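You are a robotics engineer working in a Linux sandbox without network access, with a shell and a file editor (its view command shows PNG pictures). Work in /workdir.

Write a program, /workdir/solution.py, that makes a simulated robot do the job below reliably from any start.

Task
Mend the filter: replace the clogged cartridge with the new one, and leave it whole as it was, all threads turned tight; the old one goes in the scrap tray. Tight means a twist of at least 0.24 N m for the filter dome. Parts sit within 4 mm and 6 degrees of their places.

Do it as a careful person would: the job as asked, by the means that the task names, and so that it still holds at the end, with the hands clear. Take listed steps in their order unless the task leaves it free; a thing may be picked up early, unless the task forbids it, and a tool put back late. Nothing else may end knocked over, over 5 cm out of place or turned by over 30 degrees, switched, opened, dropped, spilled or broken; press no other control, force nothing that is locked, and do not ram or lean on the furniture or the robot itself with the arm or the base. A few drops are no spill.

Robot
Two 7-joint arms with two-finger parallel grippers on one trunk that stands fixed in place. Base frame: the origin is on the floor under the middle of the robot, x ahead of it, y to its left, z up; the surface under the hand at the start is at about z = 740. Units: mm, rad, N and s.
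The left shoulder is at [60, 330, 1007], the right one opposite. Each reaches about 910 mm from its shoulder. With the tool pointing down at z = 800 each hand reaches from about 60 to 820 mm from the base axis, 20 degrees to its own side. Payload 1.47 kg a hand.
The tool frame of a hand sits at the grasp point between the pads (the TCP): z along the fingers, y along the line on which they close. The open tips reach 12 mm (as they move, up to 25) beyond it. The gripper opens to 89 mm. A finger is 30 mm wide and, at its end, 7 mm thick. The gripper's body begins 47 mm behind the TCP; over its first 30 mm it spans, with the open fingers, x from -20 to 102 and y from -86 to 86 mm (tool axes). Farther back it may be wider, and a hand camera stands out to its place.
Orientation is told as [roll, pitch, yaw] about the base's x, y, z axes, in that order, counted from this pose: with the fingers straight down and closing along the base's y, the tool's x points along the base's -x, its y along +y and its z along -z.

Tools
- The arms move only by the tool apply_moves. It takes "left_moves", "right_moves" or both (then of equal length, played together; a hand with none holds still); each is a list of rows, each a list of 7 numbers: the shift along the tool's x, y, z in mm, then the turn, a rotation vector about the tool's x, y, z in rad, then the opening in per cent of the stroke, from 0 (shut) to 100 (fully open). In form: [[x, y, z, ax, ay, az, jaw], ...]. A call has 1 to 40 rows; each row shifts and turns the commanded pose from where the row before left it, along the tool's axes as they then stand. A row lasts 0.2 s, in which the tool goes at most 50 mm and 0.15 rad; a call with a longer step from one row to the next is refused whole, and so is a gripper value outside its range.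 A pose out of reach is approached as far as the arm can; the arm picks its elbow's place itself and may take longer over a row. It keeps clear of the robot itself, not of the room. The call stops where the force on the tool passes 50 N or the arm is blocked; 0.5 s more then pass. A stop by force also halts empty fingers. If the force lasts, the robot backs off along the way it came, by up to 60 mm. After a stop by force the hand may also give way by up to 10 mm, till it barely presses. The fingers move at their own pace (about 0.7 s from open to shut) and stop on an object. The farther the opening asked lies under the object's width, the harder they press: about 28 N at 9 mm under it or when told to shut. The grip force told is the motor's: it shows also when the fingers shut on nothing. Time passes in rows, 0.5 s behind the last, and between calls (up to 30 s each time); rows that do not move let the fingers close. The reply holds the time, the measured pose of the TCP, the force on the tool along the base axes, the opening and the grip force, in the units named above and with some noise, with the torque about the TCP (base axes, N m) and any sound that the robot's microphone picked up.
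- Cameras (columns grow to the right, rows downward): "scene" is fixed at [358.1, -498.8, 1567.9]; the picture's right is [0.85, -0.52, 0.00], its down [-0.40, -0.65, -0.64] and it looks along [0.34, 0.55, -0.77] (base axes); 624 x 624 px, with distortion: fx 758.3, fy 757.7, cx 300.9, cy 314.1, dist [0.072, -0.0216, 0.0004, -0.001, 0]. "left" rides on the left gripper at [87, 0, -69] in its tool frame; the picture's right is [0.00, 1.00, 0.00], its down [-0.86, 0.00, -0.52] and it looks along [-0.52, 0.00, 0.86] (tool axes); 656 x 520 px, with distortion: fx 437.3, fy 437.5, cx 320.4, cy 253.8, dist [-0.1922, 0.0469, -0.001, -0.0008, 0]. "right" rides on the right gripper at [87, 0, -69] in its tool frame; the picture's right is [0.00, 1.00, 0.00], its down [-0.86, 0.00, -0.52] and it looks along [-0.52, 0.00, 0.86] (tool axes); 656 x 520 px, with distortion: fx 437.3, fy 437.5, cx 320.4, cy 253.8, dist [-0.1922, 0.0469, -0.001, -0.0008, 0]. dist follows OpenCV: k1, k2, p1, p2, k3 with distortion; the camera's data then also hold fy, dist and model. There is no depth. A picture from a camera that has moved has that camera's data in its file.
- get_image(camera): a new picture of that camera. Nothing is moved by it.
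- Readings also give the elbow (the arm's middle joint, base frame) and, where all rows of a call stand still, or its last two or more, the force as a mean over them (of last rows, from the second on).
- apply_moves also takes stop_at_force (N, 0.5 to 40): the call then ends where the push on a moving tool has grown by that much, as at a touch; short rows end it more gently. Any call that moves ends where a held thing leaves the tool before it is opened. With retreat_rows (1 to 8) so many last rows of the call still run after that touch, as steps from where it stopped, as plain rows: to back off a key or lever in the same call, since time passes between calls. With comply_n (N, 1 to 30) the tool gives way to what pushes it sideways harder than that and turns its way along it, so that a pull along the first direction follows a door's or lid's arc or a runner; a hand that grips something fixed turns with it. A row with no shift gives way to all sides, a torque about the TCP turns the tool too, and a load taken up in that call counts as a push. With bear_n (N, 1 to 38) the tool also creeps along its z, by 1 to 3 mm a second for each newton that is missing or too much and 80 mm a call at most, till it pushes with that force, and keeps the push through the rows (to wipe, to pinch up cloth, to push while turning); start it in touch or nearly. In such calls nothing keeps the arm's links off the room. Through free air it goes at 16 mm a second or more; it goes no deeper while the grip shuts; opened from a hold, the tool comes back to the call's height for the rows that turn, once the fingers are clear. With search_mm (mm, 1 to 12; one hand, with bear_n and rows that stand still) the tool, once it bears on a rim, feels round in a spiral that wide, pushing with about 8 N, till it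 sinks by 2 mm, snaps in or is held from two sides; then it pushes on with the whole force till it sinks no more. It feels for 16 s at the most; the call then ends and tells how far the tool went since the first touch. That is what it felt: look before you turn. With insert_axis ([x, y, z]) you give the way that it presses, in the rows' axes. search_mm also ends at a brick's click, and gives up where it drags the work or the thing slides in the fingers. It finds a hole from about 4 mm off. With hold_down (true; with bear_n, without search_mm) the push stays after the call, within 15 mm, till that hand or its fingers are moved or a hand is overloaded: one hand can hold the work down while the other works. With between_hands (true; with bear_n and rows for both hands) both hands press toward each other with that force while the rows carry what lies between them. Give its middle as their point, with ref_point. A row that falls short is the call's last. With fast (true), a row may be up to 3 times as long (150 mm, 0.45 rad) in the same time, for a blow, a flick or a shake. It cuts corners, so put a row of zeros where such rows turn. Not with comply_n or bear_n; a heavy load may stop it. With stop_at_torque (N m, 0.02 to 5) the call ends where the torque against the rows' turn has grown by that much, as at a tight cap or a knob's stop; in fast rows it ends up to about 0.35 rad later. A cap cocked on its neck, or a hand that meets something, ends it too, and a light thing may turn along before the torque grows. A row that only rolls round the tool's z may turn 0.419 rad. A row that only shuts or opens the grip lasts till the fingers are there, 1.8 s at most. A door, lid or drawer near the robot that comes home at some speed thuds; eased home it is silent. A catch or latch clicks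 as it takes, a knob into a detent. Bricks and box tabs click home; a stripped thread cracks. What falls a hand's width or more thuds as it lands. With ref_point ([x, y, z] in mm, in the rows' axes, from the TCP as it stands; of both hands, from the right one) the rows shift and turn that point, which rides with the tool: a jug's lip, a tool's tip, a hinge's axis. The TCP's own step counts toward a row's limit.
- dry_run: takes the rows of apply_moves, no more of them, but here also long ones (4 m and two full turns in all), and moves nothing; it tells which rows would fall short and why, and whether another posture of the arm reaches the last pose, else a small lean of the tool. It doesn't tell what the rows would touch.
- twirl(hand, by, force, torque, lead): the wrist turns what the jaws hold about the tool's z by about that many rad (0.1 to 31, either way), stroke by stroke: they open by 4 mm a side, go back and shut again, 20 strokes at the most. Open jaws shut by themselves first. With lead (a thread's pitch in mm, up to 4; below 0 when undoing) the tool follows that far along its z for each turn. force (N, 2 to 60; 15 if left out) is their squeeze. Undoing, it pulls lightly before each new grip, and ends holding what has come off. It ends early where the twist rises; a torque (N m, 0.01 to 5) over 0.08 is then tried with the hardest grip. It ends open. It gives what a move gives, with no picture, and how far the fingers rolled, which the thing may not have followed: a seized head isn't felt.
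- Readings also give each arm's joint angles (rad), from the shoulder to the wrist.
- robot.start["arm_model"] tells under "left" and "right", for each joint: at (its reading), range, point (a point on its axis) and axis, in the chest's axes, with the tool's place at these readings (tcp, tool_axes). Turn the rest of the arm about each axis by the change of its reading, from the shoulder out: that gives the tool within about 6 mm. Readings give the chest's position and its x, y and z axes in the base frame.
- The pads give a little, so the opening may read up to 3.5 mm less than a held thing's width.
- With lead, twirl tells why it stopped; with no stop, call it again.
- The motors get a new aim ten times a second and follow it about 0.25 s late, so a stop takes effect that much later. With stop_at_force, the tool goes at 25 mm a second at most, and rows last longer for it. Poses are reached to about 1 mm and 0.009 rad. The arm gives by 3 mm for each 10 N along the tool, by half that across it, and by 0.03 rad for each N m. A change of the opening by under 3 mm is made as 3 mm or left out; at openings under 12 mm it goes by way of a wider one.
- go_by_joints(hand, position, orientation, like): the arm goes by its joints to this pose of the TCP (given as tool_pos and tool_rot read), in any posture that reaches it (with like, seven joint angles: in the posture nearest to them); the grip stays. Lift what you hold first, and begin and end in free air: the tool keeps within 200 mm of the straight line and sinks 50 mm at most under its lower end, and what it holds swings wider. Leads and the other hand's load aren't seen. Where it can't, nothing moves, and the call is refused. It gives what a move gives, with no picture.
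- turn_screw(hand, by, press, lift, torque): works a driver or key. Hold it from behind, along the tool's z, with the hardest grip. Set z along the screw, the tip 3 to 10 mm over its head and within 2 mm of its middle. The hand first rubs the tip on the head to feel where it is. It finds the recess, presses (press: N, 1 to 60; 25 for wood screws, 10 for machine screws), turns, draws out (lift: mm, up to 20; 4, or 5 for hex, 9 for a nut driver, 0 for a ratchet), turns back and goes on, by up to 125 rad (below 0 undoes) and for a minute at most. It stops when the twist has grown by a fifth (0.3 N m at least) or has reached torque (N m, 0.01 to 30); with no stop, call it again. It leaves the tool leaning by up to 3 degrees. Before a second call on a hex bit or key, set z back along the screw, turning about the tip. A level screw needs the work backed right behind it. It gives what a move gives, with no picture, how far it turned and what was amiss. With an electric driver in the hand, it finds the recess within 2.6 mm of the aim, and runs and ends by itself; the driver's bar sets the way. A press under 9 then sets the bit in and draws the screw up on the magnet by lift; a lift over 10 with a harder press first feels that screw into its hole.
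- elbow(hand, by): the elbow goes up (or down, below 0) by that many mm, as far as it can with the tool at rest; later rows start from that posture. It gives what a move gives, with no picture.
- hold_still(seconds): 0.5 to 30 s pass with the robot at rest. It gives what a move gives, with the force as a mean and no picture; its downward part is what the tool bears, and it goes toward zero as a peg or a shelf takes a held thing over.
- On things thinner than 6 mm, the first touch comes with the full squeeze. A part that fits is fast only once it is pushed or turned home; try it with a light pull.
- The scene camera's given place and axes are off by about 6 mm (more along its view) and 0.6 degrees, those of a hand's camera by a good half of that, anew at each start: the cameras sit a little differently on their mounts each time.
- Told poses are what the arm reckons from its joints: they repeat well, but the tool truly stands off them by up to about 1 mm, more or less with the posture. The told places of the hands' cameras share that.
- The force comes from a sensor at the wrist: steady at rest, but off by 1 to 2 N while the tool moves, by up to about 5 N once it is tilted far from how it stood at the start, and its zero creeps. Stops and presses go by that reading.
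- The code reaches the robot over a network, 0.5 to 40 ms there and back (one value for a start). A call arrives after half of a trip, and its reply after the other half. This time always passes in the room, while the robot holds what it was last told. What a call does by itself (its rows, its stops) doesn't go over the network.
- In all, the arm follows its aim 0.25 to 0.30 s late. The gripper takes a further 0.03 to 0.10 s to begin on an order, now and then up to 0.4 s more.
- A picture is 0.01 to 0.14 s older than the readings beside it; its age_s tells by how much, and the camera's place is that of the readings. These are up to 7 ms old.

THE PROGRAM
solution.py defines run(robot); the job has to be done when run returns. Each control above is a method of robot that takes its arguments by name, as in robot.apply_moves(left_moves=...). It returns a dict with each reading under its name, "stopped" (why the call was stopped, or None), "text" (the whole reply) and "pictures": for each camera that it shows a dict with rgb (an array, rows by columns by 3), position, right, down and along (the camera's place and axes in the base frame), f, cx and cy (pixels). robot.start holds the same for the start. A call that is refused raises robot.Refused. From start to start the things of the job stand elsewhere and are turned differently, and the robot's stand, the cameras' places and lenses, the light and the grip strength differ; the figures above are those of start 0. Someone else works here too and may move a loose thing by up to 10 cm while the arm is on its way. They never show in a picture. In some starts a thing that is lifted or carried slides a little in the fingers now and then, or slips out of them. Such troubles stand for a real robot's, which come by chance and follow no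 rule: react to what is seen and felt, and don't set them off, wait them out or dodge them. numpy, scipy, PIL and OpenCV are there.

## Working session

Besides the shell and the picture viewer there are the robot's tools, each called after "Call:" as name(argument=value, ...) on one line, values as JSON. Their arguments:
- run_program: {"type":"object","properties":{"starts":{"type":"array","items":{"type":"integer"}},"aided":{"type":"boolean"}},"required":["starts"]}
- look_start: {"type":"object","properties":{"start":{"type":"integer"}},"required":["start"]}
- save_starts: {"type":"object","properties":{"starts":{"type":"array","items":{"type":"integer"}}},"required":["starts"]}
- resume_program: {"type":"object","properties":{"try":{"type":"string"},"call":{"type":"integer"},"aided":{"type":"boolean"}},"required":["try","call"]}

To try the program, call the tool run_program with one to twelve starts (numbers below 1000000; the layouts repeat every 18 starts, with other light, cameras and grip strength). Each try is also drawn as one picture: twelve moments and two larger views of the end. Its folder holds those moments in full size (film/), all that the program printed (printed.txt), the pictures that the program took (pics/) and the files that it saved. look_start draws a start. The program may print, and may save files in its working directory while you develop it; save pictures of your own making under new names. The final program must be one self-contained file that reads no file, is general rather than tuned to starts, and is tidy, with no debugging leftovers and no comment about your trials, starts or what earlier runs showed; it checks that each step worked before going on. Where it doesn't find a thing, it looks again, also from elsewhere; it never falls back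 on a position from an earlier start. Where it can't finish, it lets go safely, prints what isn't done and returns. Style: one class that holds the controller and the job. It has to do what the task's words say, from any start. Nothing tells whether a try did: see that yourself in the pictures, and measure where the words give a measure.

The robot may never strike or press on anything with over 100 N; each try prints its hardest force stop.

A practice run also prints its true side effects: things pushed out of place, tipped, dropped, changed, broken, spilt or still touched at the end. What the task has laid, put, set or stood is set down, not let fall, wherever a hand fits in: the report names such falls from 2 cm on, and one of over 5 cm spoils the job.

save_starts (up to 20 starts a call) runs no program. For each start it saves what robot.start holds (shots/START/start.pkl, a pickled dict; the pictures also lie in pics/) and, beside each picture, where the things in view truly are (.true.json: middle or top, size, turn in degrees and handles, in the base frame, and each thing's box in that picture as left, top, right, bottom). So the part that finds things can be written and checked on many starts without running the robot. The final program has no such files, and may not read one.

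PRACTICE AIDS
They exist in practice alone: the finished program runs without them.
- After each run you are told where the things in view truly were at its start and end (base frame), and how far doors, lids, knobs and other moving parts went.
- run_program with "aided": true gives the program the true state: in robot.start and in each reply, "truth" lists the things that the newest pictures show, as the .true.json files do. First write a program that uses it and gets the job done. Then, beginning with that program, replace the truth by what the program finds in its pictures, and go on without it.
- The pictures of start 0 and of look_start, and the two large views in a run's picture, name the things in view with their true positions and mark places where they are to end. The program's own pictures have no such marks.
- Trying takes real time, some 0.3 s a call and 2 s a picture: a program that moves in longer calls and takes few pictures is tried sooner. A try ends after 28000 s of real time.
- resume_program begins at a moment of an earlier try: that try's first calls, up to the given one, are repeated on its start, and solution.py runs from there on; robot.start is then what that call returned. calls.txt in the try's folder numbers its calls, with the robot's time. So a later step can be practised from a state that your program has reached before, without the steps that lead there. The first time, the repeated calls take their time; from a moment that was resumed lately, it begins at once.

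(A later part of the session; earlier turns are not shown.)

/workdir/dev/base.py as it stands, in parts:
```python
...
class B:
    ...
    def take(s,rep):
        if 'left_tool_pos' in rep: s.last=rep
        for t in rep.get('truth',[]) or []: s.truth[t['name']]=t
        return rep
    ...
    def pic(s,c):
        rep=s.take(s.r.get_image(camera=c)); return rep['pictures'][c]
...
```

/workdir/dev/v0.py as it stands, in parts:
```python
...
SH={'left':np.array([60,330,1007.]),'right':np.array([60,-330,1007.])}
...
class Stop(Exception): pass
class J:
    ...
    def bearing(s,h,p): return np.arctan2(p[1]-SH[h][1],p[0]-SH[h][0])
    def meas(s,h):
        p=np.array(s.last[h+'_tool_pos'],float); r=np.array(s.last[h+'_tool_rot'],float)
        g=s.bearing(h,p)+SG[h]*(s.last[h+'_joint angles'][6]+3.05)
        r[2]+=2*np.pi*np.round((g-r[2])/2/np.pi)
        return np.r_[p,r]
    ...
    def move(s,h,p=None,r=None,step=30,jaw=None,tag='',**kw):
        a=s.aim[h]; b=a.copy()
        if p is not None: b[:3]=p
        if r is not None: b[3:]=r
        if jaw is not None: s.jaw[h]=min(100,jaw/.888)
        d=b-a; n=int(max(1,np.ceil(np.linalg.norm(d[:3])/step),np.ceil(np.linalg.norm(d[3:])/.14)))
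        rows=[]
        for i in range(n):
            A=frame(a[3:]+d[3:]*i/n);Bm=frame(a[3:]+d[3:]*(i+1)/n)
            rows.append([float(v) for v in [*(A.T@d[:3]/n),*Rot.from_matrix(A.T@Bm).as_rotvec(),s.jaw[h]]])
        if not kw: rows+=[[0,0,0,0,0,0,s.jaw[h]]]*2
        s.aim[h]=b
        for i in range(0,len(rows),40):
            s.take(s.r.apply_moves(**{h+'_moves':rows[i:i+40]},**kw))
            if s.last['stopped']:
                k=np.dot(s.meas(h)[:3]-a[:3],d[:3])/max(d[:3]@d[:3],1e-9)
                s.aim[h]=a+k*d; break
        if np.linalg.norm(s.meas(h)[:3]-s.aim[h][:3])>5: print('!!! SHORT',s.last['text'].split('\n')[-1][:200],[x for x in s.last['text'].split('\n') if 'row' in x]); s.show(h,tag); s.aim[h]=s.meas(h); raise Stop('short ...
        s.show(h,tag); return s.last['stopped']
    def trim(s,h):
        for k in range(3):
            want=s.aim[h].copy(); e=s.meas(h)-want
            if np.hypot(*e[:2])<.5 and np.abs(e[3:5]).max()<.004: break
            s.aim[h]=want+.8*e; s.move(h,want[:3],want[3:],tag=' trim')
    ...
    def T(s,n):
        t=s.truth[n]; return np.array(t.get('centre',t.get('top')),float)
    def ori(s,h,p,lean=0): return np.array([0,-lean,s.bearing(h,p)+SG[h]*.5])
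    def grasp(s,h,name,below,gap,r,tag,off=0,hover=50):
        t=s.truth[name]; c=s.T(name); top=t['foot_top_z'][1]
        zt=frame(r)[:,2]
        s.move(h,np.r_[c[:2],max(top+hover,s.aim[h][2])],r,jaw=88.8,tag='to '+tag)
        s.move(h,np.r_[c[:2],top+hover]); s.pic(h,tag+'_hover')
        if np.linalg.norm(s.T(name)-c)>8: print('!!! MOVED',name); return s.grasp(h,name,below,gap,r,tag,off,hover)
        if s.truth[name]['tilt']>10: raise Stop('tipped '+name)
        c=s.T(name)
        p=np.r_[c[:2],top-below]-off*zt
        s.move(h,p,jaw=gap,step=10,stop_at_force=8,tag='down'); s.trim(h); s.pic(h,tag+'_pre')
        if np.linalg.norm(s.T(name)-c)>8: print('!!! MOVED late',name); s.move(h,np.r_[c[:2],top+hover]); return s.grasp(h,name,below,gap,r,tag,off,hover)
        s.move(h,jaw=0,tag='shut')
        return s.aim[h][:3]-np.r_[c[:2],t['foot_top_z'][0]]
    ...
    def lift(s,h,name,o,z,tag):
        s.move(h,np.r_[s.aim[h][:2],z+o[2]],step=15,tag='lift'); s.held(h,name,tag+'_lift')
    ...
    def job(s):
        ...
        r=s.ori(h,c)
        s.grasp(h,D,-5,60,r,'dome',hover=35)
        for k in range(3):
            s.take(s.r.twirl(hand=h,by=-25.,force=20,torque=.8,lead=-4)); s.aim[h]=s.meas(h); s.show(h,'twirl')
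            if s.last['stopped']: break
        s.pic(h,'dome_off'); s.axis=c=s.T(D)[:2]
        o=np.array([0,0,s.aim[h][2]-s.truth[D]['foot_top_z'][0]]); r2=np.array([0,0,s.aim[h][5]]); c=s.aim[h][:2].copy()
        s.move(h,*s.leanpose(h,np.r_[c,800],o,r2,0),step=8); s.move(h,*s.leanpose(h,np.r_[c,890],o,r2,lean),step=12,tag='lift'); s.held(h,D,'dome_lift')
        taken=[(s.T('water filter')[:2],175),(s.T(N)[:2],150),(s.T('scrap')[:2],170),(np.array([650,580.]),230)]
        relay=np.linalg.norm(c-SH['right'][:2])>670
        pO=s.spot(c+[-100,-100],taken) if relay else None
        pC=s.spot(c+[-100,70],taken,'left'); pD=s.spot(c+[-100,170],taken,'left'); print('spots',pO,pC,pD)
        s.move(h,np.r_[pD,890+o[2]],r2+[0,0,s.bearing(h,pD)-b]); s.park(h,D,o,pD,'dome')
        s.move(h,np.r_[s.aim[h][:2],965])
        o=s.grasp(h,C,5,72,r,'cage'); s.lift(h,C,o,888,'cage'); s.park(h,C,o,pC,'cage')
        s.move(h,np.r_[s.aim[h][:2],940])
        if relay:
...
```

```bash
cd /workdir; for s in 2 4 5 7 11 13 15 17; do echo "== $s"; grep '!!!\|RESULT\|TORQ\|leant\|^twirl\|thud\|sound' runs/010_start$s/printed.txt | sed 's/aim.*el \[[^]]*\]//' | cut -c1-220; done; for s in 4 5 11; do echo "== $s"; grep -v '^ *$' runs/010_start$s/printed.txt | tail -9 | sed "s/('\(tray\|filter\|new\|clogged\)', [^)]*), *//g; s/\.0\b//g; s/ q \[.*el \[[^]]*\]//" | cut -c1-260; done
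```

```text
== 2
twirl 88.5  it has come off its thread and is still held ['fingers rolled: -17.628', 'strokes: 6']
twirl 357.8  the twist at the wrist rose to the torque asked for ['fingers rolled: 15.499', 'strokes: 7']
TORQUE [-0.04, 0.05, 0.41]
!!! SHORT chest axes: [[1.0, 0.0, 0.0], [0.0, 1.0, 0.0], [0.0, 0.0, 1.0]] []
RESULT stop short
== 4
twirl 88.8  it has come off its thread and is still held ['fingers rolled: -17.977', 'strokes: 6']
RESULT stop lost cartridge cage
== 5
twirl 93.6  it has come off its thread and is still held ['fingers rolled: -17.977', 'strokes: 6']
lift 134.5  stopped in row 11 (left hand): the held thing left the tool; the commanded pose is now the ['heard: thud']
RESULT stop lost cartridge cage
== 7
twirl 91.5  it has come off its thread and is still held ['fingers rolled: -17.977', 'strokes: 6']
twirl 328.6   ['fingers rolled: 15.882', 'strokes: 6']
TORQUE [-0.1, 0.04, 0.01]
!!! SHORT chest axes: [[1.0, 0.0, 0.0], [0.0, 1.0, 0.0], [0.0, 0.0, 1.0]] []
RESULT stop short
== 11
twirl 87.5  it has come off its thread and is still held ['fingers rolled: -17.977', 'strokes: 6']
 259.3  stopped in row 6 (left hand): the held thing left the tool; the commanded pose is now the  ['heard: thud']
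RESULT stop lost filter dome
== 13
twirl 90.1  it has come off its thread and is still held ['fingers rolled: -17.628', 'strokes: 6']
!!! CAUGHT cartridge cage 863.2
twirl 358.1  the twist at the wrist rose to the torque asked for ['fingers rolled: 15.359', 'strokes: 7']
TORQUE [0.03, 0.05, 0.37]
!!! SHORT chest axes: [[1.0, 0.0, 0.0], [0.0, 1.0, 0.0], [0.0, 0.0, 1.0]] []
RESULT stop short
== 15
twirl 88.2  it has come off its thread and is still held ['fingers rolled: -17.977', 'strokes: 6']
twirl 351.7  the twist at the wrist rose to the torque asked for ['fingers rolled: 15.027', 'strokes: 7']
TORQUE [-0.17, -0.07, 0.42]
!!! SHORT chest axes: [[1.0, 0.0, 0.0], [0.0, 1.0, 0.0], [0.0, 0.0, 1.0]] []
RESULT stop short
== 17
twirl 88.5  it has come off its thread and is still held ['fingers rolled: -17.977', 'strokes: 6']
twirl 334.1  the twist at the wrist rose to the torque asked for ['fingers rolled: 14.8', 'strokes: 7']
TORQUE [-0.01, -0.01, 0.43]
!!! SHORT chest axes: [[1.0, 0.0, 0.0], [0.0, 1.0, 0.0], [0.0, 0.0, 1.0]] []
RESULT stop short
== 4
down 240.7 aim [580, 140, 836, 0, 0, 0.09] err [0, 0.4, -0.8, 0.002, 0.002, 0.001] F [-0.1, -0.7, -0.1] gap 72.1  []
PIC cage2_pre left [('cage', [580, 140, 790], 0), ('dome', [567, 271, 816], 0), ('stopper', [580, 140, 839], 0), ('filter', [715, 23, 810], 0)]
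shut 242.3 aim [580, 140, 836, 0, 0, 0.09] err [0, 0.2, 0.4, 0.002, 0.002, 0.001] F [0, -0.3, 0.1] gap 50  []
lift 244.1 aim [580, 140, 933.4, 0, 0, 0.09] err [0.2, 0.2, 0, 0, -0.002, -0.001] F [0, -0.5, -0.3] gap 0 stopped in row 7 (left hand): the held thing left the tool; the commanded pose is now the  []
PIC cage2_lift left [('cage', [588, 65, 766], 92), ('dome', [567, 271, 816], 0), ('stopper', [593, 3, 760], 134), ('filter', [715, 23, 810], 0)]
PIC lost scene [('cage', [588, 65, 766], 90), ('dome', [567, 271, 816], 0), ('stopper', [596, -13, 759], 175), ('filter', [715, 23, 810], 0)]
 245.5 aim [550, 140, 953.4, 0, 0, 0.09] err [0.2, 0, 0.1, 0, -0.003, -0.001] F [0.1, -0.6, -0.1] gap 88.3  []
PIC lost left [('cage', [588, 65, 766], 90), ('dome', [567, 271, 816], 0), ('stopper', [602, -32, 754], 180), ('filter', [715, 23, 810], 0)]
RESULT stop lost cartridge cage
== 5
shut 131.8 aim [682, 113, 862, 0, 0, 0.16] err [0.3, 0, 0.1, -0.005, -0.005, 0.007] F [0.1, 0.1, -0.1] gap 49.3  []
lift 134.5 aim [682, 113, 984.8, 0, 0, 0.16] err [-0.2, 0.7, 0, -0.005, 0.003, 0.007] F [-0.1, 0.3, 0] gap 27.6 stopped in row 11 (left hand): the held thing left the tool; the commanded pose is now the ['heard: thud']
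PIC cage_lift left [('cage', [680, 114, 816], 0), ('dome', [487, 350, 816], 0), ('stopper', [685, 112, 875], 41), ('filter', [644, 86, 810], 0)]
carry 136.9 aim [540, 230, 984.8, 0, 0, 0.16] err [-1.6, -0.2, 0.3, -0.005, 0.003, 0.007] F [0.3, 0.1, -0.1] gap 0  []
PIC cage_carry left [('cage', [680, 114, 816], 0), ('dome', [487, 350, 816], 0), ('stopper', [685, 112, 875], 41), ('filter', [644, 86, 810], 0)]
PIC lost scene [('cage', [680, 114, 816], 0), ('dome', [487, 350, 816], 0), ('stopper', [685, 112, 875], 41), ('filter', [644, 86, 810], 0)]
 138.4 aim [510, 230, 1004.8, 0, 0, 0.16] err [-0.9, 0, 0.2, -0.005, 0.002, 0.007] F [0.1, 0.2, -0.1] gap 88  []
PIC lost left [('cage', [680, 114, 816], 0), ('dome', [487, 350, 816], 0), ('filter', [644, 86, 810], 0)]
RESULT stop lost cartridge cage
== 11
shut 254.5 aim [450, 251, 898, 0, 0, -0.08] err [0.3, 0, 0.4, 0.003, 0.003, 0.003] F [-0.5, -0.4, -0.2] gap 37.7  []
lift 257.6 aim [450, 251, 1050, 0, 0, -0.08] err [0.1, 0.1, 0.1, 0.002, 0.003, 0.003] F [-0.4, -0.3, -1.5] gap 37.7  []
PIC dome3_lift left [('cage', [566, 1, 816], 0), ('dome', [449, 251, 968], 0), ('stopper', [563, -1, 875], 22), ('filter', [530, -31, 810], 0)]
 259.3 aim [518.07, 111.09, 1050, 0, 0, -0.08] err [0.435, 0.212, 0.7, 0.002, 0.005, -0.002] F [-0.4, 0.1, 0.4] gap 0 stopped in row 6 (left hand): the held thing left the tool; the commanded pose is now the  ['heard: thud']
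PIC dome3_side left [('cage', [566, 1, 816], 0), ('dome', [500, 88, 790], 82), ('stopper', [563, -1, 875], 22), ('filter', [530, -31, 810], 0)]
PIC lost scene [('cage', [566, 1, 816], 0), ('dome', [497, 90, 796], 95), ('stopper', [563, -1, 875], 22), ('filter', [530, -31, 810], 0)]
 260.6 aim [488.07, 111.09, 1070, 0, 0, -0.08] err [0.235, 0.612, 0.9, 0, 0.004, -0.001] F [-0.2, -0.4, -0.1] gap 87.9  []
PIC lost left [('cage', [566, 1, 816], 0), ('dome', [357, 91, 776], 90), ('stopper', [563, -1, 875], 22), ('filter', [530, -31, 810], 0)]
RESULT stop lost filter dome
```

```bash
cd /workdir
F="s/('\(tray\|filter\|new\|clogged\)', [^)]*), *//g; s/\.0\b//g; s/ q \[.*el \[[^]]*\]//; s/, ('filter.*//"
grep -v '^ *$' runs/010_start7/printed.txt | grep -A14 'PIC dome3_pre' | sed "$F" | cut -c1-170;  grep -v '^ *$' runs/010_start11/printed.txt | grep -A9 'PIC cage2_over' | sed "$F" | cut -c1-170; tail -3 runs/010_start11/calls.txt
cat dev/base.py > solution.py; cat >> solution.py <<'EOF'
def run(robot):
    b=B(robot)
    for k in range(10):
        b.pic('scene'); print(b.last['t'],b.truth.get('filter dome',{}).get('centre'),b.truth.get('filter dome',{}).get('yaw')); b.take(robot.hold_still(seconds=0.5 if k<7 else 3))
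EOF
```

```text
PIC dome3_pre left [('cage', [579, -20, 816], 0), ('dome', [500, 182, 816], 0)
shut 251.1 aim [500, 182, 898, 0, 0, -0.09] err [-0.1, -0.6, 0.1, 0.007, 0.002, 0.004] F [0.5, 0.4, 0] gap 37.7  []
lift 254.2 aim [500, 182, 1050, 0, 0, -0.09] err [-0.5, -0.9, -0.4, 0.007, 0.004, 0.004] F [0.6, 0.7, -1.4] gap 37.7  []
PIC dome3_lift left [('cage', [579, -20, 816], 0), ('dome', [499, 181, 968], 0), ('stopper', [579, -20, 865], 0)
 256.2 aim [554, 45, 1050, 0, 0, -0.09] err [-0.3, -1.2, -0.8, 0, -0.005, 0.004] F [0.5, 0.7, -1.2] gap 37.7  []
PIC dome3_side left [('cage', [579, -20, 816], 0), ('dome', [554, 44, 968], 1), ('stopper', [579, -20, 865], 0)
 257.8 aim [579, -20, 1050, 0, 0, -0.09] err [-0.4, -0.9, -0.8, 0.002, -0.002, 0.004] F [0.1, 0.4, -1.3] gap 37.7  []
PIC dome3_over left [('cage', [579, -20, 816], 0), ('dome', [579, -21, 968], 0), ('stopper', [579, -20, 865], 0)
 261.4 aim [579, -20, 953, 0, 0, -0.09] err [-0.7, -0.7, -1.4, 0.002, -0.002, 0.004] F [0.6, 0.4, -1.1] gap 37.7  []
 trim 262.6 aim [579, -20, 953, 0, 0, -0.09] err [0.4, 0.6, -0.6, 0.002, -0.002, -0.005] F [1, 0.6, -1] gap 37.7  []
 trim 263.7 aim [579, -20, 953, 0, 0, -0.09] err [0.4, -0.6, -0.2, 0.002, -0.002, 0.004] F [0.6, 0.7, -1.1] gap 37.7  []
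 trim 264.9 aim [579, -20, 953, 0, 0, -0.09] err [-0.4, 0.3, 0.2, 0, 0.007, -0.007] F [0.2, 0.3, -1.6] gap 37.7  []
PIC dome3_low left [('cage', [579, -20, 816], 0), ('dome', [578, -20, 872], 1), ('stopper', [579, -20, 865], 0)
insert 267.1 aim [579, -20, 935, 0, 0, -0.09] err [-0.5, 0.1, 0, 0, 0.005, -0.007] F [0.4, 0.5, 0.2] gap 37.7 stopped in row 8 (left hand): the force on the tool changed 
PIC dome3_seated left [('cage', [579, -20, 816], 0), ('dome', [578, -20, 854], 0)
PIC cage2_over left [('cage', [565, 1, 929], 1), ('dome', [450, 251, 816], 0), ('stopper', [566, 2, 978], 1)
off [0. 0.]
 234.6 aim [565, 1, 964, 0, 0, -0.08] err [0.2, 0, 0.3, 0.002, 0.003, -0.006] F [-0.4, -0.4, -0.6] gap 49.9  []
insert 240.7 aim [565, 1, 861.4, 0, 0, -0.08] err [0.8, 0.4, 0, 0.002, 0.003, -0.006] F [-0.4, -0.4, 0.5] gap 49.9 stopped in row 28 (left hand): the force on the tool ch
PIC cage2_seated left [('cage', [566, 1, 817], 0), ('dome', [450, 251, 816], 0), ('stopper', [564, -1, 876], 20)
 242.1 aim [565, 1, 861.4, 0, 0, -0.08] err [0.8, 0.4, 0, 0.002, 0.003, -0.006] F [-0.4, -0.4, 0] gap 69.9  []
 243.4 aim [565, 1, 916.4, 0, 0, -0.08] err [0.2, 0.9, -0.2, 0.002, 0.003, -0.006] F [-0.2, -0.2, -0.2] gap 88.7  []
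PIC cage2_in left [('cage', [566, 1, 816], 0), ('dome', [450, 251, 816], 0), ('stopper', [563, -1, 875], 22)
 244.8 aim [565, 1, 950, 0, 0, -0.08] err [0.5, 0.4, -0.2, 0.002, 0.003, -0.006] F [-0.3, -0.3, -0.1] gap 88.7  []
to dome3 247.8 aim [450, 251, 950, 0, 0, -0.08] err [0.9, 0.5, 0.3, 0.002, 0.003, -0.006] F [-0.2, -0.4, 0] gap 88.7  []
146 259.3 s get_image
147 260.6 s apply_moves
148 260.7 s get_image
```

Call:
resume_program(try="010_start11", call=145, aided=true)

```text
start 11: the program ran to its end; ended at 277 s after 20 calls; force stops 0; side effects: none; picture: runs/011_start11/film.png
truly, at the start (base frame, mm): water filter middle [530.0, -31.0, 810.0], turned -148.0 degrees; new cartridge middle [600.0, 260.0, 794.0], turned 99.0 degrees; cartridge cage middle [564.0, 1.0, 816.0], turned -148.0 degrees; sealing stopper middle [564.0, 1.0, 865.0], turned -148.0 degrees; filter dome middle [564.0, 1.0, 841.0], turned -148.0 degrees; clogged cartridge middle [564.0, 1.0, 814.0], turned -148.0 degrees; scrap top [564.0, -277.0, 744.0], turned -118.0 degrees; scrap tray middle [564.0, -277.0, 760.0], turned -118.0 degrees; steel dish middle [600.0, 260.0, 745.0], turned -81.0 degrees
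truly, at the end (base frame, mm): water filter middle [530.0, -31.0, 810.0], turned -148.0 degrees; new cartridge middle [565.0, 1.0, 814.0], turned 70.0 degrees; cartridge cage middle [566.0, 1.0, 816.0], turned -143.0 degrees; sealing stopper middle [563.0, -1.0, 875.0], turned -144.0 degrees; filter dome middle [248.0, 85.0, 776.0], turned -176.0 degrees; clogged cartridge middle [564.0, -278.0, 794.0], turned -166.0 degrees; scrap top [564.0, -277.0, 744.0], turned -118.0 degrees; scrap tray middle [564.0, -277.0, 760.0], turned -118.0 degrees; bottom letter boxes door middle [547.0, -656.0, 1070.0], turned to 0.0 degrees (shut 0.0, open 105.0); network plug middle [566.0, -488.0, 746.0], turned 90.0 degrees; steel dish middle [600.0, 260.0, 745.0], turned -81.0 degrees; network plug middle [566.0, -532.0, 746.0], turned 90.0 degrees; power plug middle [568.0, -588.0, 745.0], turned 90.0 degrees; blue network lead middle [698.0, -510.0, 743.0]; power plug middle [568.0, -632.0, 745.0], turned 90.0 degrees; filter leaflet middle [832.0, -164.0, 873.0], turned -95.0 degrees
truly, parts that move: bottom letter boxes door turns from 0 (shut) to 105 (open) degrees: 0 at the start, 0 to 0 on the way, 0 at the end
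259.3 [498.0, 89.0, 795.0] -180.0
260.3 [390.0, 93.0, 776.0] 3.0
261.4 [302.0, 88.0, 776.0] -176.0
262.4 [256.0, 85.0, 776.0] -176.0
263.4 [248.0, 85.0, 776.0] -176.0
264.4 [248.0, 85.0, 776.0] -176.0
265.5 [248.0, 85.0, 776.0] -176.0
266.5 [248.0, 85.0, 776.0] -176.0
270.0 [248.0, 85.0, 776.0] -176.0
273.6 [248.0, 85.0, 776.0] -176.0
```

```bash
cd /workdir
python3 - <<'EOF'
s=open('dev/v0.py').read()
i=s.index("        taken=[(s.T('water filter')"); j=s.index('def run(robot)')
job='''        rng=np.random.default_rng(int(abs(s.r.start['left_tool_pos'][0]*10)))
        def drop(o,zlo,zhi,start,rr):
            ang=b+np.pi-rng.uniform(.3,1.4); d=rng.uniform(40,150)
            p=start+d*np.array([np.cos(ang),np.sin(ang)])
            s.move(h,np.r_[p,s.aim[h][2]],rr+[rng.normal()*.1,rng.normal()*.1,0])
            if d>115: s.move(h,np.r_[p,rng.uniform(zlo,zhi)+o[2]])
            s.move(h,jaw=88); s.take(s.r.hold_still(seconds=4)); s.move(h,np.r_[p,1000],[0,0,s.bearing(h,p)+.5]); s.pic(h,'dropped')
        try:
            drop(o,800,890,c,r2)
            o=s.grasp(h,C,5,72,r,'cage'); s.lift(h,C,o,888,'cage'); drop(o,800,890,c,r)
            o=s.grasp(h,O,2,64,r,'old'); s.lift(h,O,o,888,'old'); drop(o,780,850,c,r)
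            if rng.random()<.7: o=s.grasp(h,N,2,64,s.ori(h,s.T(N)),'new'); s.lift(h,N,o,815,'new'); drop(o,780,815,s.T(N)[:2]+[0,-60],s.ori(h,s.T(N)))
        except Stop as e: print('stop',e)
        s.move(h,jaw=88.8); s.move(h,np.r_[s.aim[h][:2],1040])
        for p in [(330,350),(330,c[1]+20),(520,c[1]+30),(520,350)]:
            s.move(h,np.r_[p,1080],[0,0,s.bearing(h,p)+.5],step=45); s.pic(h,'search')
        s.pic('scene','search')
        for n in [D,C,O,N,'sealing stopper','water filter']:
            p=s.T(n)
            if p[2]<700 or np.linalg.norm(p[:2]-SH[h][:2])>690 or p[1]<c[1]-120: print('skip',n); continue
            for k,yaw in enumerate([.5,1.9]):
                yaw+=s.bearing(h,p); u=np.array([np.cos(yaw),np.sin(yaw)])
                s.move(h,np.r_[p[:2]-10*u,max(930,p[2]+110)],[0,0,yaw],step=45); s.pic(h,'close '+n)
        s.move(h,np.r_[400,330,1080],[0,0,.5],step=45)
        print('FINAL',{n.split()[0]:(s.truth[n]['centre'],s.truth[n]['tilt']) for n in [D,C,O,N,'sealing stopper','water filter']})
'''
s=s[:i]+job+s[j:]
s=s.replace("s.aim[h]=s.meas(h); raise Stop('short')","s.aim[h]=s.meas(h)")
s=s.replace("s.trim(h); s.pic(h,tag+'_pre')","pass")
open('dev/v0drop.py','w').write(s)
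EOF
cp dev/v0drop.py solution.py
```

```text
(no output)
```

Call:
run_program(starts=[21,24,26,28,30,32,34,37], aided=true)

```text
start 21: the program ran to its end; ended at 204 s after 91 calls; force stops 0; side effects: wf old was dropped, not set down; picture: runs/012_start21/film.png
truly, at the start (base frame, mm): water filter middle [565.0, 40.0, 810.0], turned -75.0 degrees; new cartridge middle [571.0, 286.0, 794.0], turned 86.0 degrees; cartridge cage middle [545.0, 83.0, 816.0], turned -75.0 degrees; filter dome middle [545.0, 83.0, 841.0], turned -75.0 degrees; clogged cartridge middle [545.0, 83.0, 814.0], turned -75.0 degrees; scrap top [577.0, -300.0, 744.0], turned -66.0 degrees; steel dish middle [571.0, 286.0, 745.0], turned -94.0 degrees; teal t-shirt middle [630.0, 533.0, 781.0], its own corners (two of the hem, then the upper outer ends) [[694.0, 533.0, 746.0], [633.0, 530.0, 746.0], [595.0, 627.0, 746.0], [680.0, 452.0, 746.0]], the middle of its top edge [555.0, 562.0, 751.0], 18% lying open; scrap tray middle [577.0, -300.0, 760.0], turned -66.0 degrees; washing tub middle [715.0, 540.0, 777.0], turned 0.0 degrees; orange t-shirt middle [796.0, 545.0, 783.0], its own corners (two of the hem, then the upper outer ends) [[816.0, 589.0, 746.0], [811.0, 523.0, 747.0], [820.0, 462.0, 746.0], [759.0, 610.0, 746.0]], the middle of its top edge [811.0, 499.0, 793.0], 16% lying open
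truly, at the end (base frame, mm): water filter middle [565.0, 40.0, 810.0], turned -75.0 degrees; new cartridge middle [522.0, 363.0, 767.0], turned -15.0 degrees; cartridge cage middle [778.0, 275.0, 766.0], turned -145.0 degrees; sealing stopper middle [697.0, -102.0, 754.0], turned 91.0 degrees; filter dome middle [451.0, 267.0, 776.0], turned -159.0 degrees; clogged cartridge middle [621.0, 150.0, 760.0], turned -116.0 degrees; scrap top [577.0, -300.0, 744.0], turned -66.0 degrees; scrap tray middle [577.0, -300.0, 760.0], turned -66.0 degrees; network plug middle [566.0, -438.0, 746.0], turned 90.0 degrees; network plug middle [566.0, -482.0, 746.0], turned 90.0 degrees; steel dish middle [571.0, 286.0, 745.0], turned -94.0 degrees; power plug middle [568.0, -538.0, 745.0], turned 90.0 degrees; blue network lead middle [698.0, -460.0, 743.0]; teal t-shirt middle [630.0, 533.0, 781.0], its own corners (two of the hem, then the upper outer ends) [[694.0, 533.0, 746.0], [633.0, 530.0, 746.0], [595.0, 627.0, 746.0], [680.0, 452.0, 746.0]], the middle of its top edge [555.0, 562.0, 751.0], 18% lying open; power plug middle [568.0, -582.0, 745.0], turned 90.0 degrees

start 24: the program ran to its end; ended at 193 s after 84 calls; force stops 0; side effects: wf plug on the floor; wf old was dropped, not set down; picture: runs/012_start24/film.png
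truly, at the start (base frame, mm): water filter middle [598.0, 32.0, 810.0], turned -71.0 degrees; new cartridge middle [612.0, 245.0, 794.0], turned 109.0 degrees; cartridge cage middle [575.0, 73.0, 816.0], turned -71.0 degrees; filter dome middle [575.0, 73.0, 841.0], turned -71.0 degrees; clogged cartridge middle [575.0, 73.0, 814.0], turned -71.0 degrees; scrap top [600.0, -272.0, 744.0], turned -112.0 degrees; scrap tray middle [600.0, -272.0, 760.0], turned -112.0 degrees
truly, at the end (base frame, mm): water filter middle [598.0, 33.0, 810.0], turned -71.0 degrees; new cartridge middle [613.0, 245.0, 794.0], turned 109.0 degrees; cartridge cage middle [417.0, 166.0, 766.0], turned 31.0 degrees; filter dome middle [307.0, 270.0, 816.0], turned -90.0 degrees; clogged cartridge middle [512.0, 151.0, 760.0], turned -25.0 degrees; scrap top [600.0, -272.0, 744.0], turned -112.0 degrees; scrap tray middle [600.0, -272.0, 760.0], turned -112.0 degrees; network plug middle [616.0, -488.0, 746.0], turned 90.0 degrees; steel dish middle [612.0, 245.0, 745.0], turned -71.0 degrees; network plug middle [616.0, -532.0, 746.0], turned 90.0 degrees; teal t-shirt middle [679.0, 483.0, 781.0], its own corners (two of the hem, then the upper outer ends) [[744.0, 483.0, 746.0], [683.0, 481.0, 746.0], [645.0, 577.0, 746.0], [730.0, 402.0, 746.0]], the middle of its top edge [604.0, 512.0, 751.0], 18% lying open

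start 26: the program ran to its end; ended at 213 s after 92 calls; force stops 0; side effects: wf plug on the floor; wf old was dropped, not set down; picture: runs/012_start26/film.png
truly, at the start (base frame, mm): water filter middle [589.0, -50.0, 810.0], turned -101.0 degrees; new cartridge middle [673.0, 279.0, 794.0], turned 100.0 degrees; cartridge cage middle [589.0, -3.0, 816.0], turned -101.0 degrees; filter dome middle [589.0, -3.0, 841.0], turned -101.0 degrees; clogged cartridge middle [589.0, -3.0, 814.0], turned -101.0 degrees; scrap top [627.0, -296.0, 744.0], turned -63.0 degrees
truly, at the end (base frame, mm): water filter middle [589.0, -50.0, 810.0], turned -101.0 degrees; new cartridge middle [692.0, 379.0, 792.0], turned 88.0 degrees; cartridge cage middle [342.0, -214.0, 766.0], turned -115.0 degrees; filter dome middle [523.0, 257.0, 776.0], turned 73.0 degrees; clogged cartridge middle [624.0, 127.0, 760.0], turned 158.0 degrees; scrap top [627.0, -296.0, 744.0], turned -63.0 degrees; bottom letter boxes door middle [547.0, -606.0, 1070.0], turned to 0.0 degrees (shut 0.0, open 105.0); network plug middle [566.0, -438.0, 746.0], turned 90.0 degrees; scrap tray middle [627.0, -296.0, 760.0], turned -63.0 degrees; network plug middle [566.0, -482.0, 746.0], turned 90.0 degrees; power plug middle [568.0, -538.0, 745.0], turned 90.0 degrees; power plug middle [568.0, -582.0, 745.0], turned 90.0 degrees; blue network lead middle [698.0, -460.0, 743.0]; black power lead middle [698.0, -560.0, 742.0]; teal t-shirt middle [630.0, 533.0, 781.0], its own corners (two of the hem, then the upper outer ends) [[694.0, 533.0, 746.0], [633.0, 531.0, 746.0], [595.0, 628.0, 746.0], [680.0, 452.0, 746.0]], the middle of its top edge [554.0, 562.0, 751.0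], 18% lying open; steel dish middle [673.0, 279.0, 745.0], turned -80.0 degrees
truly, parts that move: bottom letter boxes door turns from 0 (shut) to 105 (open) degrees: 0 at the start, 0 to 0 on the way, 0 at the end

start 28: the program ran to its end; ended at 218 s after 99 calls; force stops 0; side effects: wf old was dropped, not set down; picture: runs/012_start28/film.png
truly, at the start (base frame, mm): water filter middle [570.0, 23.0, 810.0], turned -98.0 degrees; new cartridge middle [608.0, 265.0, 794.0], turned 112.0 degrees; cartridge cage middle [568.0, 70.0, 816.0], turned -98.0 degrees; filter dome middle [568.0, 70.0, 841.0], turned -98.0 degrees; clogged cartridge middle [568.0, 70.0, 814.0], turned -98.0 degrees; scrap top [648.0, -257.0, 744.0], turned -91.0 degrees; steel dish middle [608.0, 265.0, 745.0], turned -68.0 degrees
truly, at the end (base frame, mm): water filter middle [570.0, 23.0, 810.0], turned -98.0 degrees; new cartridge middle [655.0, 249.0, 769.0], turned 133.0 degrees; cartridge cage middle [396.0, 145.0, 766.0], turned 71.0 degrees; sealing stopper middle [280.0, 239.0, 759.0], turned -92.0 degrees; filter dome middle [481.0, 128.0, 775.0], turned 159.0 degrees; clogged cartridge middle [689.0, 182.0, 760.0], turned 60.0 degrees; scrap top [648.0, -257.0, 744.0], turned -91.0 degrees; scrap tray middle [648.0, -257.0, 760.0], turned -91.0 degrees; network plug middle [566.0, -438.0, 746.0], turned 90.0 degrees; network plug middle [566.0, -482.0, 746.0], turned 90.0 degrees; steel dish middle [608.0, 265.0, 745.0], turned -68.0 degrees; power plug middle [568.0, -538.0, 745.0], turned 90.0 degrees; blue network lead middle [698.0, -460.0, 743.0]; teal t-shirt middle [629.0, 533.0, 781.0], its own corners (two of the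 hem, then the upper outer ends) [[694.0, 533.0, 746.0], [633.0, 531.0, 746.0], [595.0, 627.0, 746.0], [680.0, 452.0, 746.0]], the middle of its top edge [554.0, 562.0, 751.0], 18% lying open; power plug middle [568.0, -582.0, 745.0], turned 90.0 degrees

start 30: the program ran to its end; ended at 223 s after 100 calls; force stops 0; side effects: none; picture: runs/012_start30/film.png
truly, at the start (base frame, mm): water filter middle [524.0, 28.0, 810.0], turned -86.0 degrees; new cartridge middle [617.0, 332.0, 794.0], turned 88.0 degrees; cartridge cage middle [512.0, 74.0, 816.0], turned -86.0 degrees; filter dome middle [512.0, 74.0, 841.0], turned -86.0 degrees; clogged cartridge middle [512.0, 74.0, 814.0], turned -86.0 degrees; scrap top [623.0, -263.0, 744.0], turned -79.0 degrees; steel dish middle [617.0, 332.0, 745.0], turned -92.0 degrees; scrap tray middle [623.0, -263.0, 760.0], turned -79.0 degrees
truly, at the end (base frame, mm): water filter middle [524.0, 28.0, 810.0], turned -86.0 degrees; new cartridge middle [692.0, 308.0, 767.0], turned 94.0 degrees; cartridge cage middle [648.0, 194.0, 766.0], turned -109.0 degrees; filter dome middle [469.0, 291.0, 776.0], turned -150.0 degrees; clogged cartridge middle [512.0, 158.0, 775.0], turned -30.0 degrees; scrap top [623.0, -263.0, 744.0], turned -79.0 degrees; scrap tray middle [623.0, -263.0, 760.0], turned -79.0 degrees; network plug middle [566.0, -388.0, 746.0], turned 90.0 degrees; network plug middle [566.0, -432.0, 746.0], turned 90.0 degrees; power plug middle [568.0, -488.0, 745.0], turned 90.0 degrees; blue network lead middle [698.0, -410.0, 743.0]; power plug middle [568.0, -532.0, 745.0], turned 90.0 degrees; steel dish middle [617.0, 332.0, 745.0], turned -92.0 degrees; black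 power lead middle [698.0, -510.0, 742.0]

start 32: the program ran to its end; ended at 211 s after 95 calls; force stops 0; side effects: wf old was dropped, not set down; picture: runs/012_start32/film.png
truly, at the start (base frame, mm): water filter middle [691.0, 67.0, 810.0], turned -94.0 degrees; new cartridge middle [697.0, 292.0, 794.0], turned 78.0 degrees; cartridge cage middle [686.0, 114.0, 816.0], turned -94.0 degrees; filter dome middle [686.0, 114.0, 841.0], turned -94.0 degrees; clogged cartridge middle [686.0, 114.0, 814.0], turned -94.0 degrees; scrap top [722.0, -229.0, 744.0], turned -93.0 degrees
truly, at the end (base frame, mm): water filter middle [691.0, 67.0, 810.0], turned -94.0 degrees; new cartridge middle [551.0, 297.0, 760.0], turned 73.0 degrees; cartridge cage middle [444.0, 174.0, 766.0], turned 148.0 degrees; sealing stopper middle [413.0, -42.0, 754.0], turned 26.0 degrees; filter dome middle [627.0, 217.0, 776.0], turned -102.0 degrees; clogged cartridge middle [530.0, 154.0, 760.0], turned 163.0 degrees; scrap top [722.0, -229.0, 744.0], turned -93.0 degrees; network plug middle [616.0, -388.0, 746.0], turned 90.0 degrees; scrap tray middle [722.0, -229.0, 760.0], turned -93.0 degrees; network plug middle [616.0, -432.0, 746.0], turned 90.0 degrees; power plug middle [618.0, -488.0, 745.0], turned 90.0 degrees; blue network lead middle [748.0, -410.0, 743.0]; power plug middle [618.0, -532.0, 745.0], turned 90.0 degrees

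start 34: the program ran to its end; ended at 222 s after 100 calls; force stops 0; side effects: wf old was dropped, not set down; picture: runs/012_start34/film.png
truly, at the start (base frame, mm): water filter middle [597.0, -54.0, 810.0], turned -58.0 degrees; new cartridge middle [619.0, 299.0, 794.0], turned 67.0 degrees; cartridge cage middle [566.0, -19.0, 816.0], turned -58.0 degrees; filter dome middle [566.0, -19.0, 841.0], turned -58.0 degrees; clogged cartridge middle [566.0, -19.0, 814.0], turned -58.0 degrees; scrap top [565.0, -295.0, 744.0], turned -97.0 degrees
truly, at the end (base frame, mm): water filter middle [597.0, -54.0, 810.0], turned -58.0 degrees; new cartridge middle [661.0, 385.0, 793.0], turned 80.0 degrees; cartridge cage middle [515.0, 70.0, 765.0], turned -89.0 degrees; sealing stopper middle [433.0, 87.0, 754.0], turned -153.0 degrees; filter dome middle [633.0, 191.0, 776.0], turned -131.0 degrees; clogged cartridge middle [657.0, 72.0, 760.0], turned 101.0 degrees; scrap top [565.0, -295.0, 744.0], turned -97.0 degrees; bottom letter boxes door middle [547.0, -606.0, 1070.0], turned to 0.0 degrees (shut 0.0, open 105.0); scrap tray middle [565.0, -295.0, 760.0], turned -97.0 degrees; network plug middle [566.0, -438.0, 746.0], turned 90.0 degrees; network plug middle [566.0, -482.0, 746.0], turned 90.0 degrees; power plug middle [568.0, -538.0, 745.0], turned 90.0 degrees; power plug middle [568.0, -582.0, 745.0], turned 90.0 degrees; blue network lead middle [698.0, -460.0, 743.0]; steel dish middle [619.0, 299.0, 745.0], turned -113.0 degrees; black power lead middle [698.0, -560.0, 742.0]
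truly, parts that move: bottom letter boxes door turns from 0 (shut) to 105 (open) degrees: 0 at the start, 0 to 0 on the way, 0 at the end

start 37: the program ran to its end; ended at 215 s after 96 calls; force stops 0; side effects: wf old was dropped, not set down; picture: runs/012_start37/film.png
truly, at the start (base frame, mm): water filter middle [520.0, -99.0, 810.0], turned -65.0 degrees; new cartridge middle [569.0, 188.0, 794.0], turned 96.0 degrees; cartridge cage middle [493.0, -61.0, 816.0], turned -65.0 degrees; filter dome middle [493.0, -61.0, 841.0], turned -65.0 degrees; clogged cartridge middle [493.0, -61.0, 814.0], turned -65.0 degrees; scrap top [644.0, -402.0, 744.0], turned -115.0 degrees; steel dish middle [569.0, 188.0, 745.0], turned -84.0 degrees; scrap tray middle [644.0, -402.0, 760.0], turned -115.0 degrees
truly, at the end (base frame, mm): water filter middle [520.0, -99.0, 810.0], turned -65.0 degrees; new cartridge middle [655.0, 262.0, 790.0], turned 81.0 degrees; cartridge cage middle [463.0, 21.0, 790.0], turned -60.0 degrees; sealing stopper middle [462.0, 21.0, 839.0], turned -56.0 degrees; filter dome middle [673.0, -23.0, 776.0], turned -63.0 degrees; clogged cartridge middle [546.0, 140.0, 769.0], turned 160.0 degrees; scrap top [644.0, -402.0, 744.0], turned -115.0 degrees; network plug middle [566.0, -538.0, 746.0], turned 90.0 degrees; scrap tray middle [644.0, -402.0, 760.0], turned -115.0 degrees; network plug middle [566.0, -582.0, 746.0], turned 90.0 degrees; power plug middle [568.0, -638.0, 745.0], turned 90.0 degrees; teal t-shirt middle [630.0, 433.0, 781.0], its own corners (two of the hem, then the upper outer ends) [[694.0, 433.0, 746.0], [633.0, 431.0, 746.0], [595.0, 527.0, 746.0], [680.0, 352.0, 746.0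]], the middle of its top edge [554.0, 462.0, 751.0], 18% lying open; blue network lead middle [698.0, -560.0, 743.0]; steel dish middle [568.0, 188.0, 745.0], turned -84.0 degrees; power plug middle [568.0, -682.0, 745.0], turned 90.0 degrees; black power lead middle [698.0, -660.0, 742.0]
```

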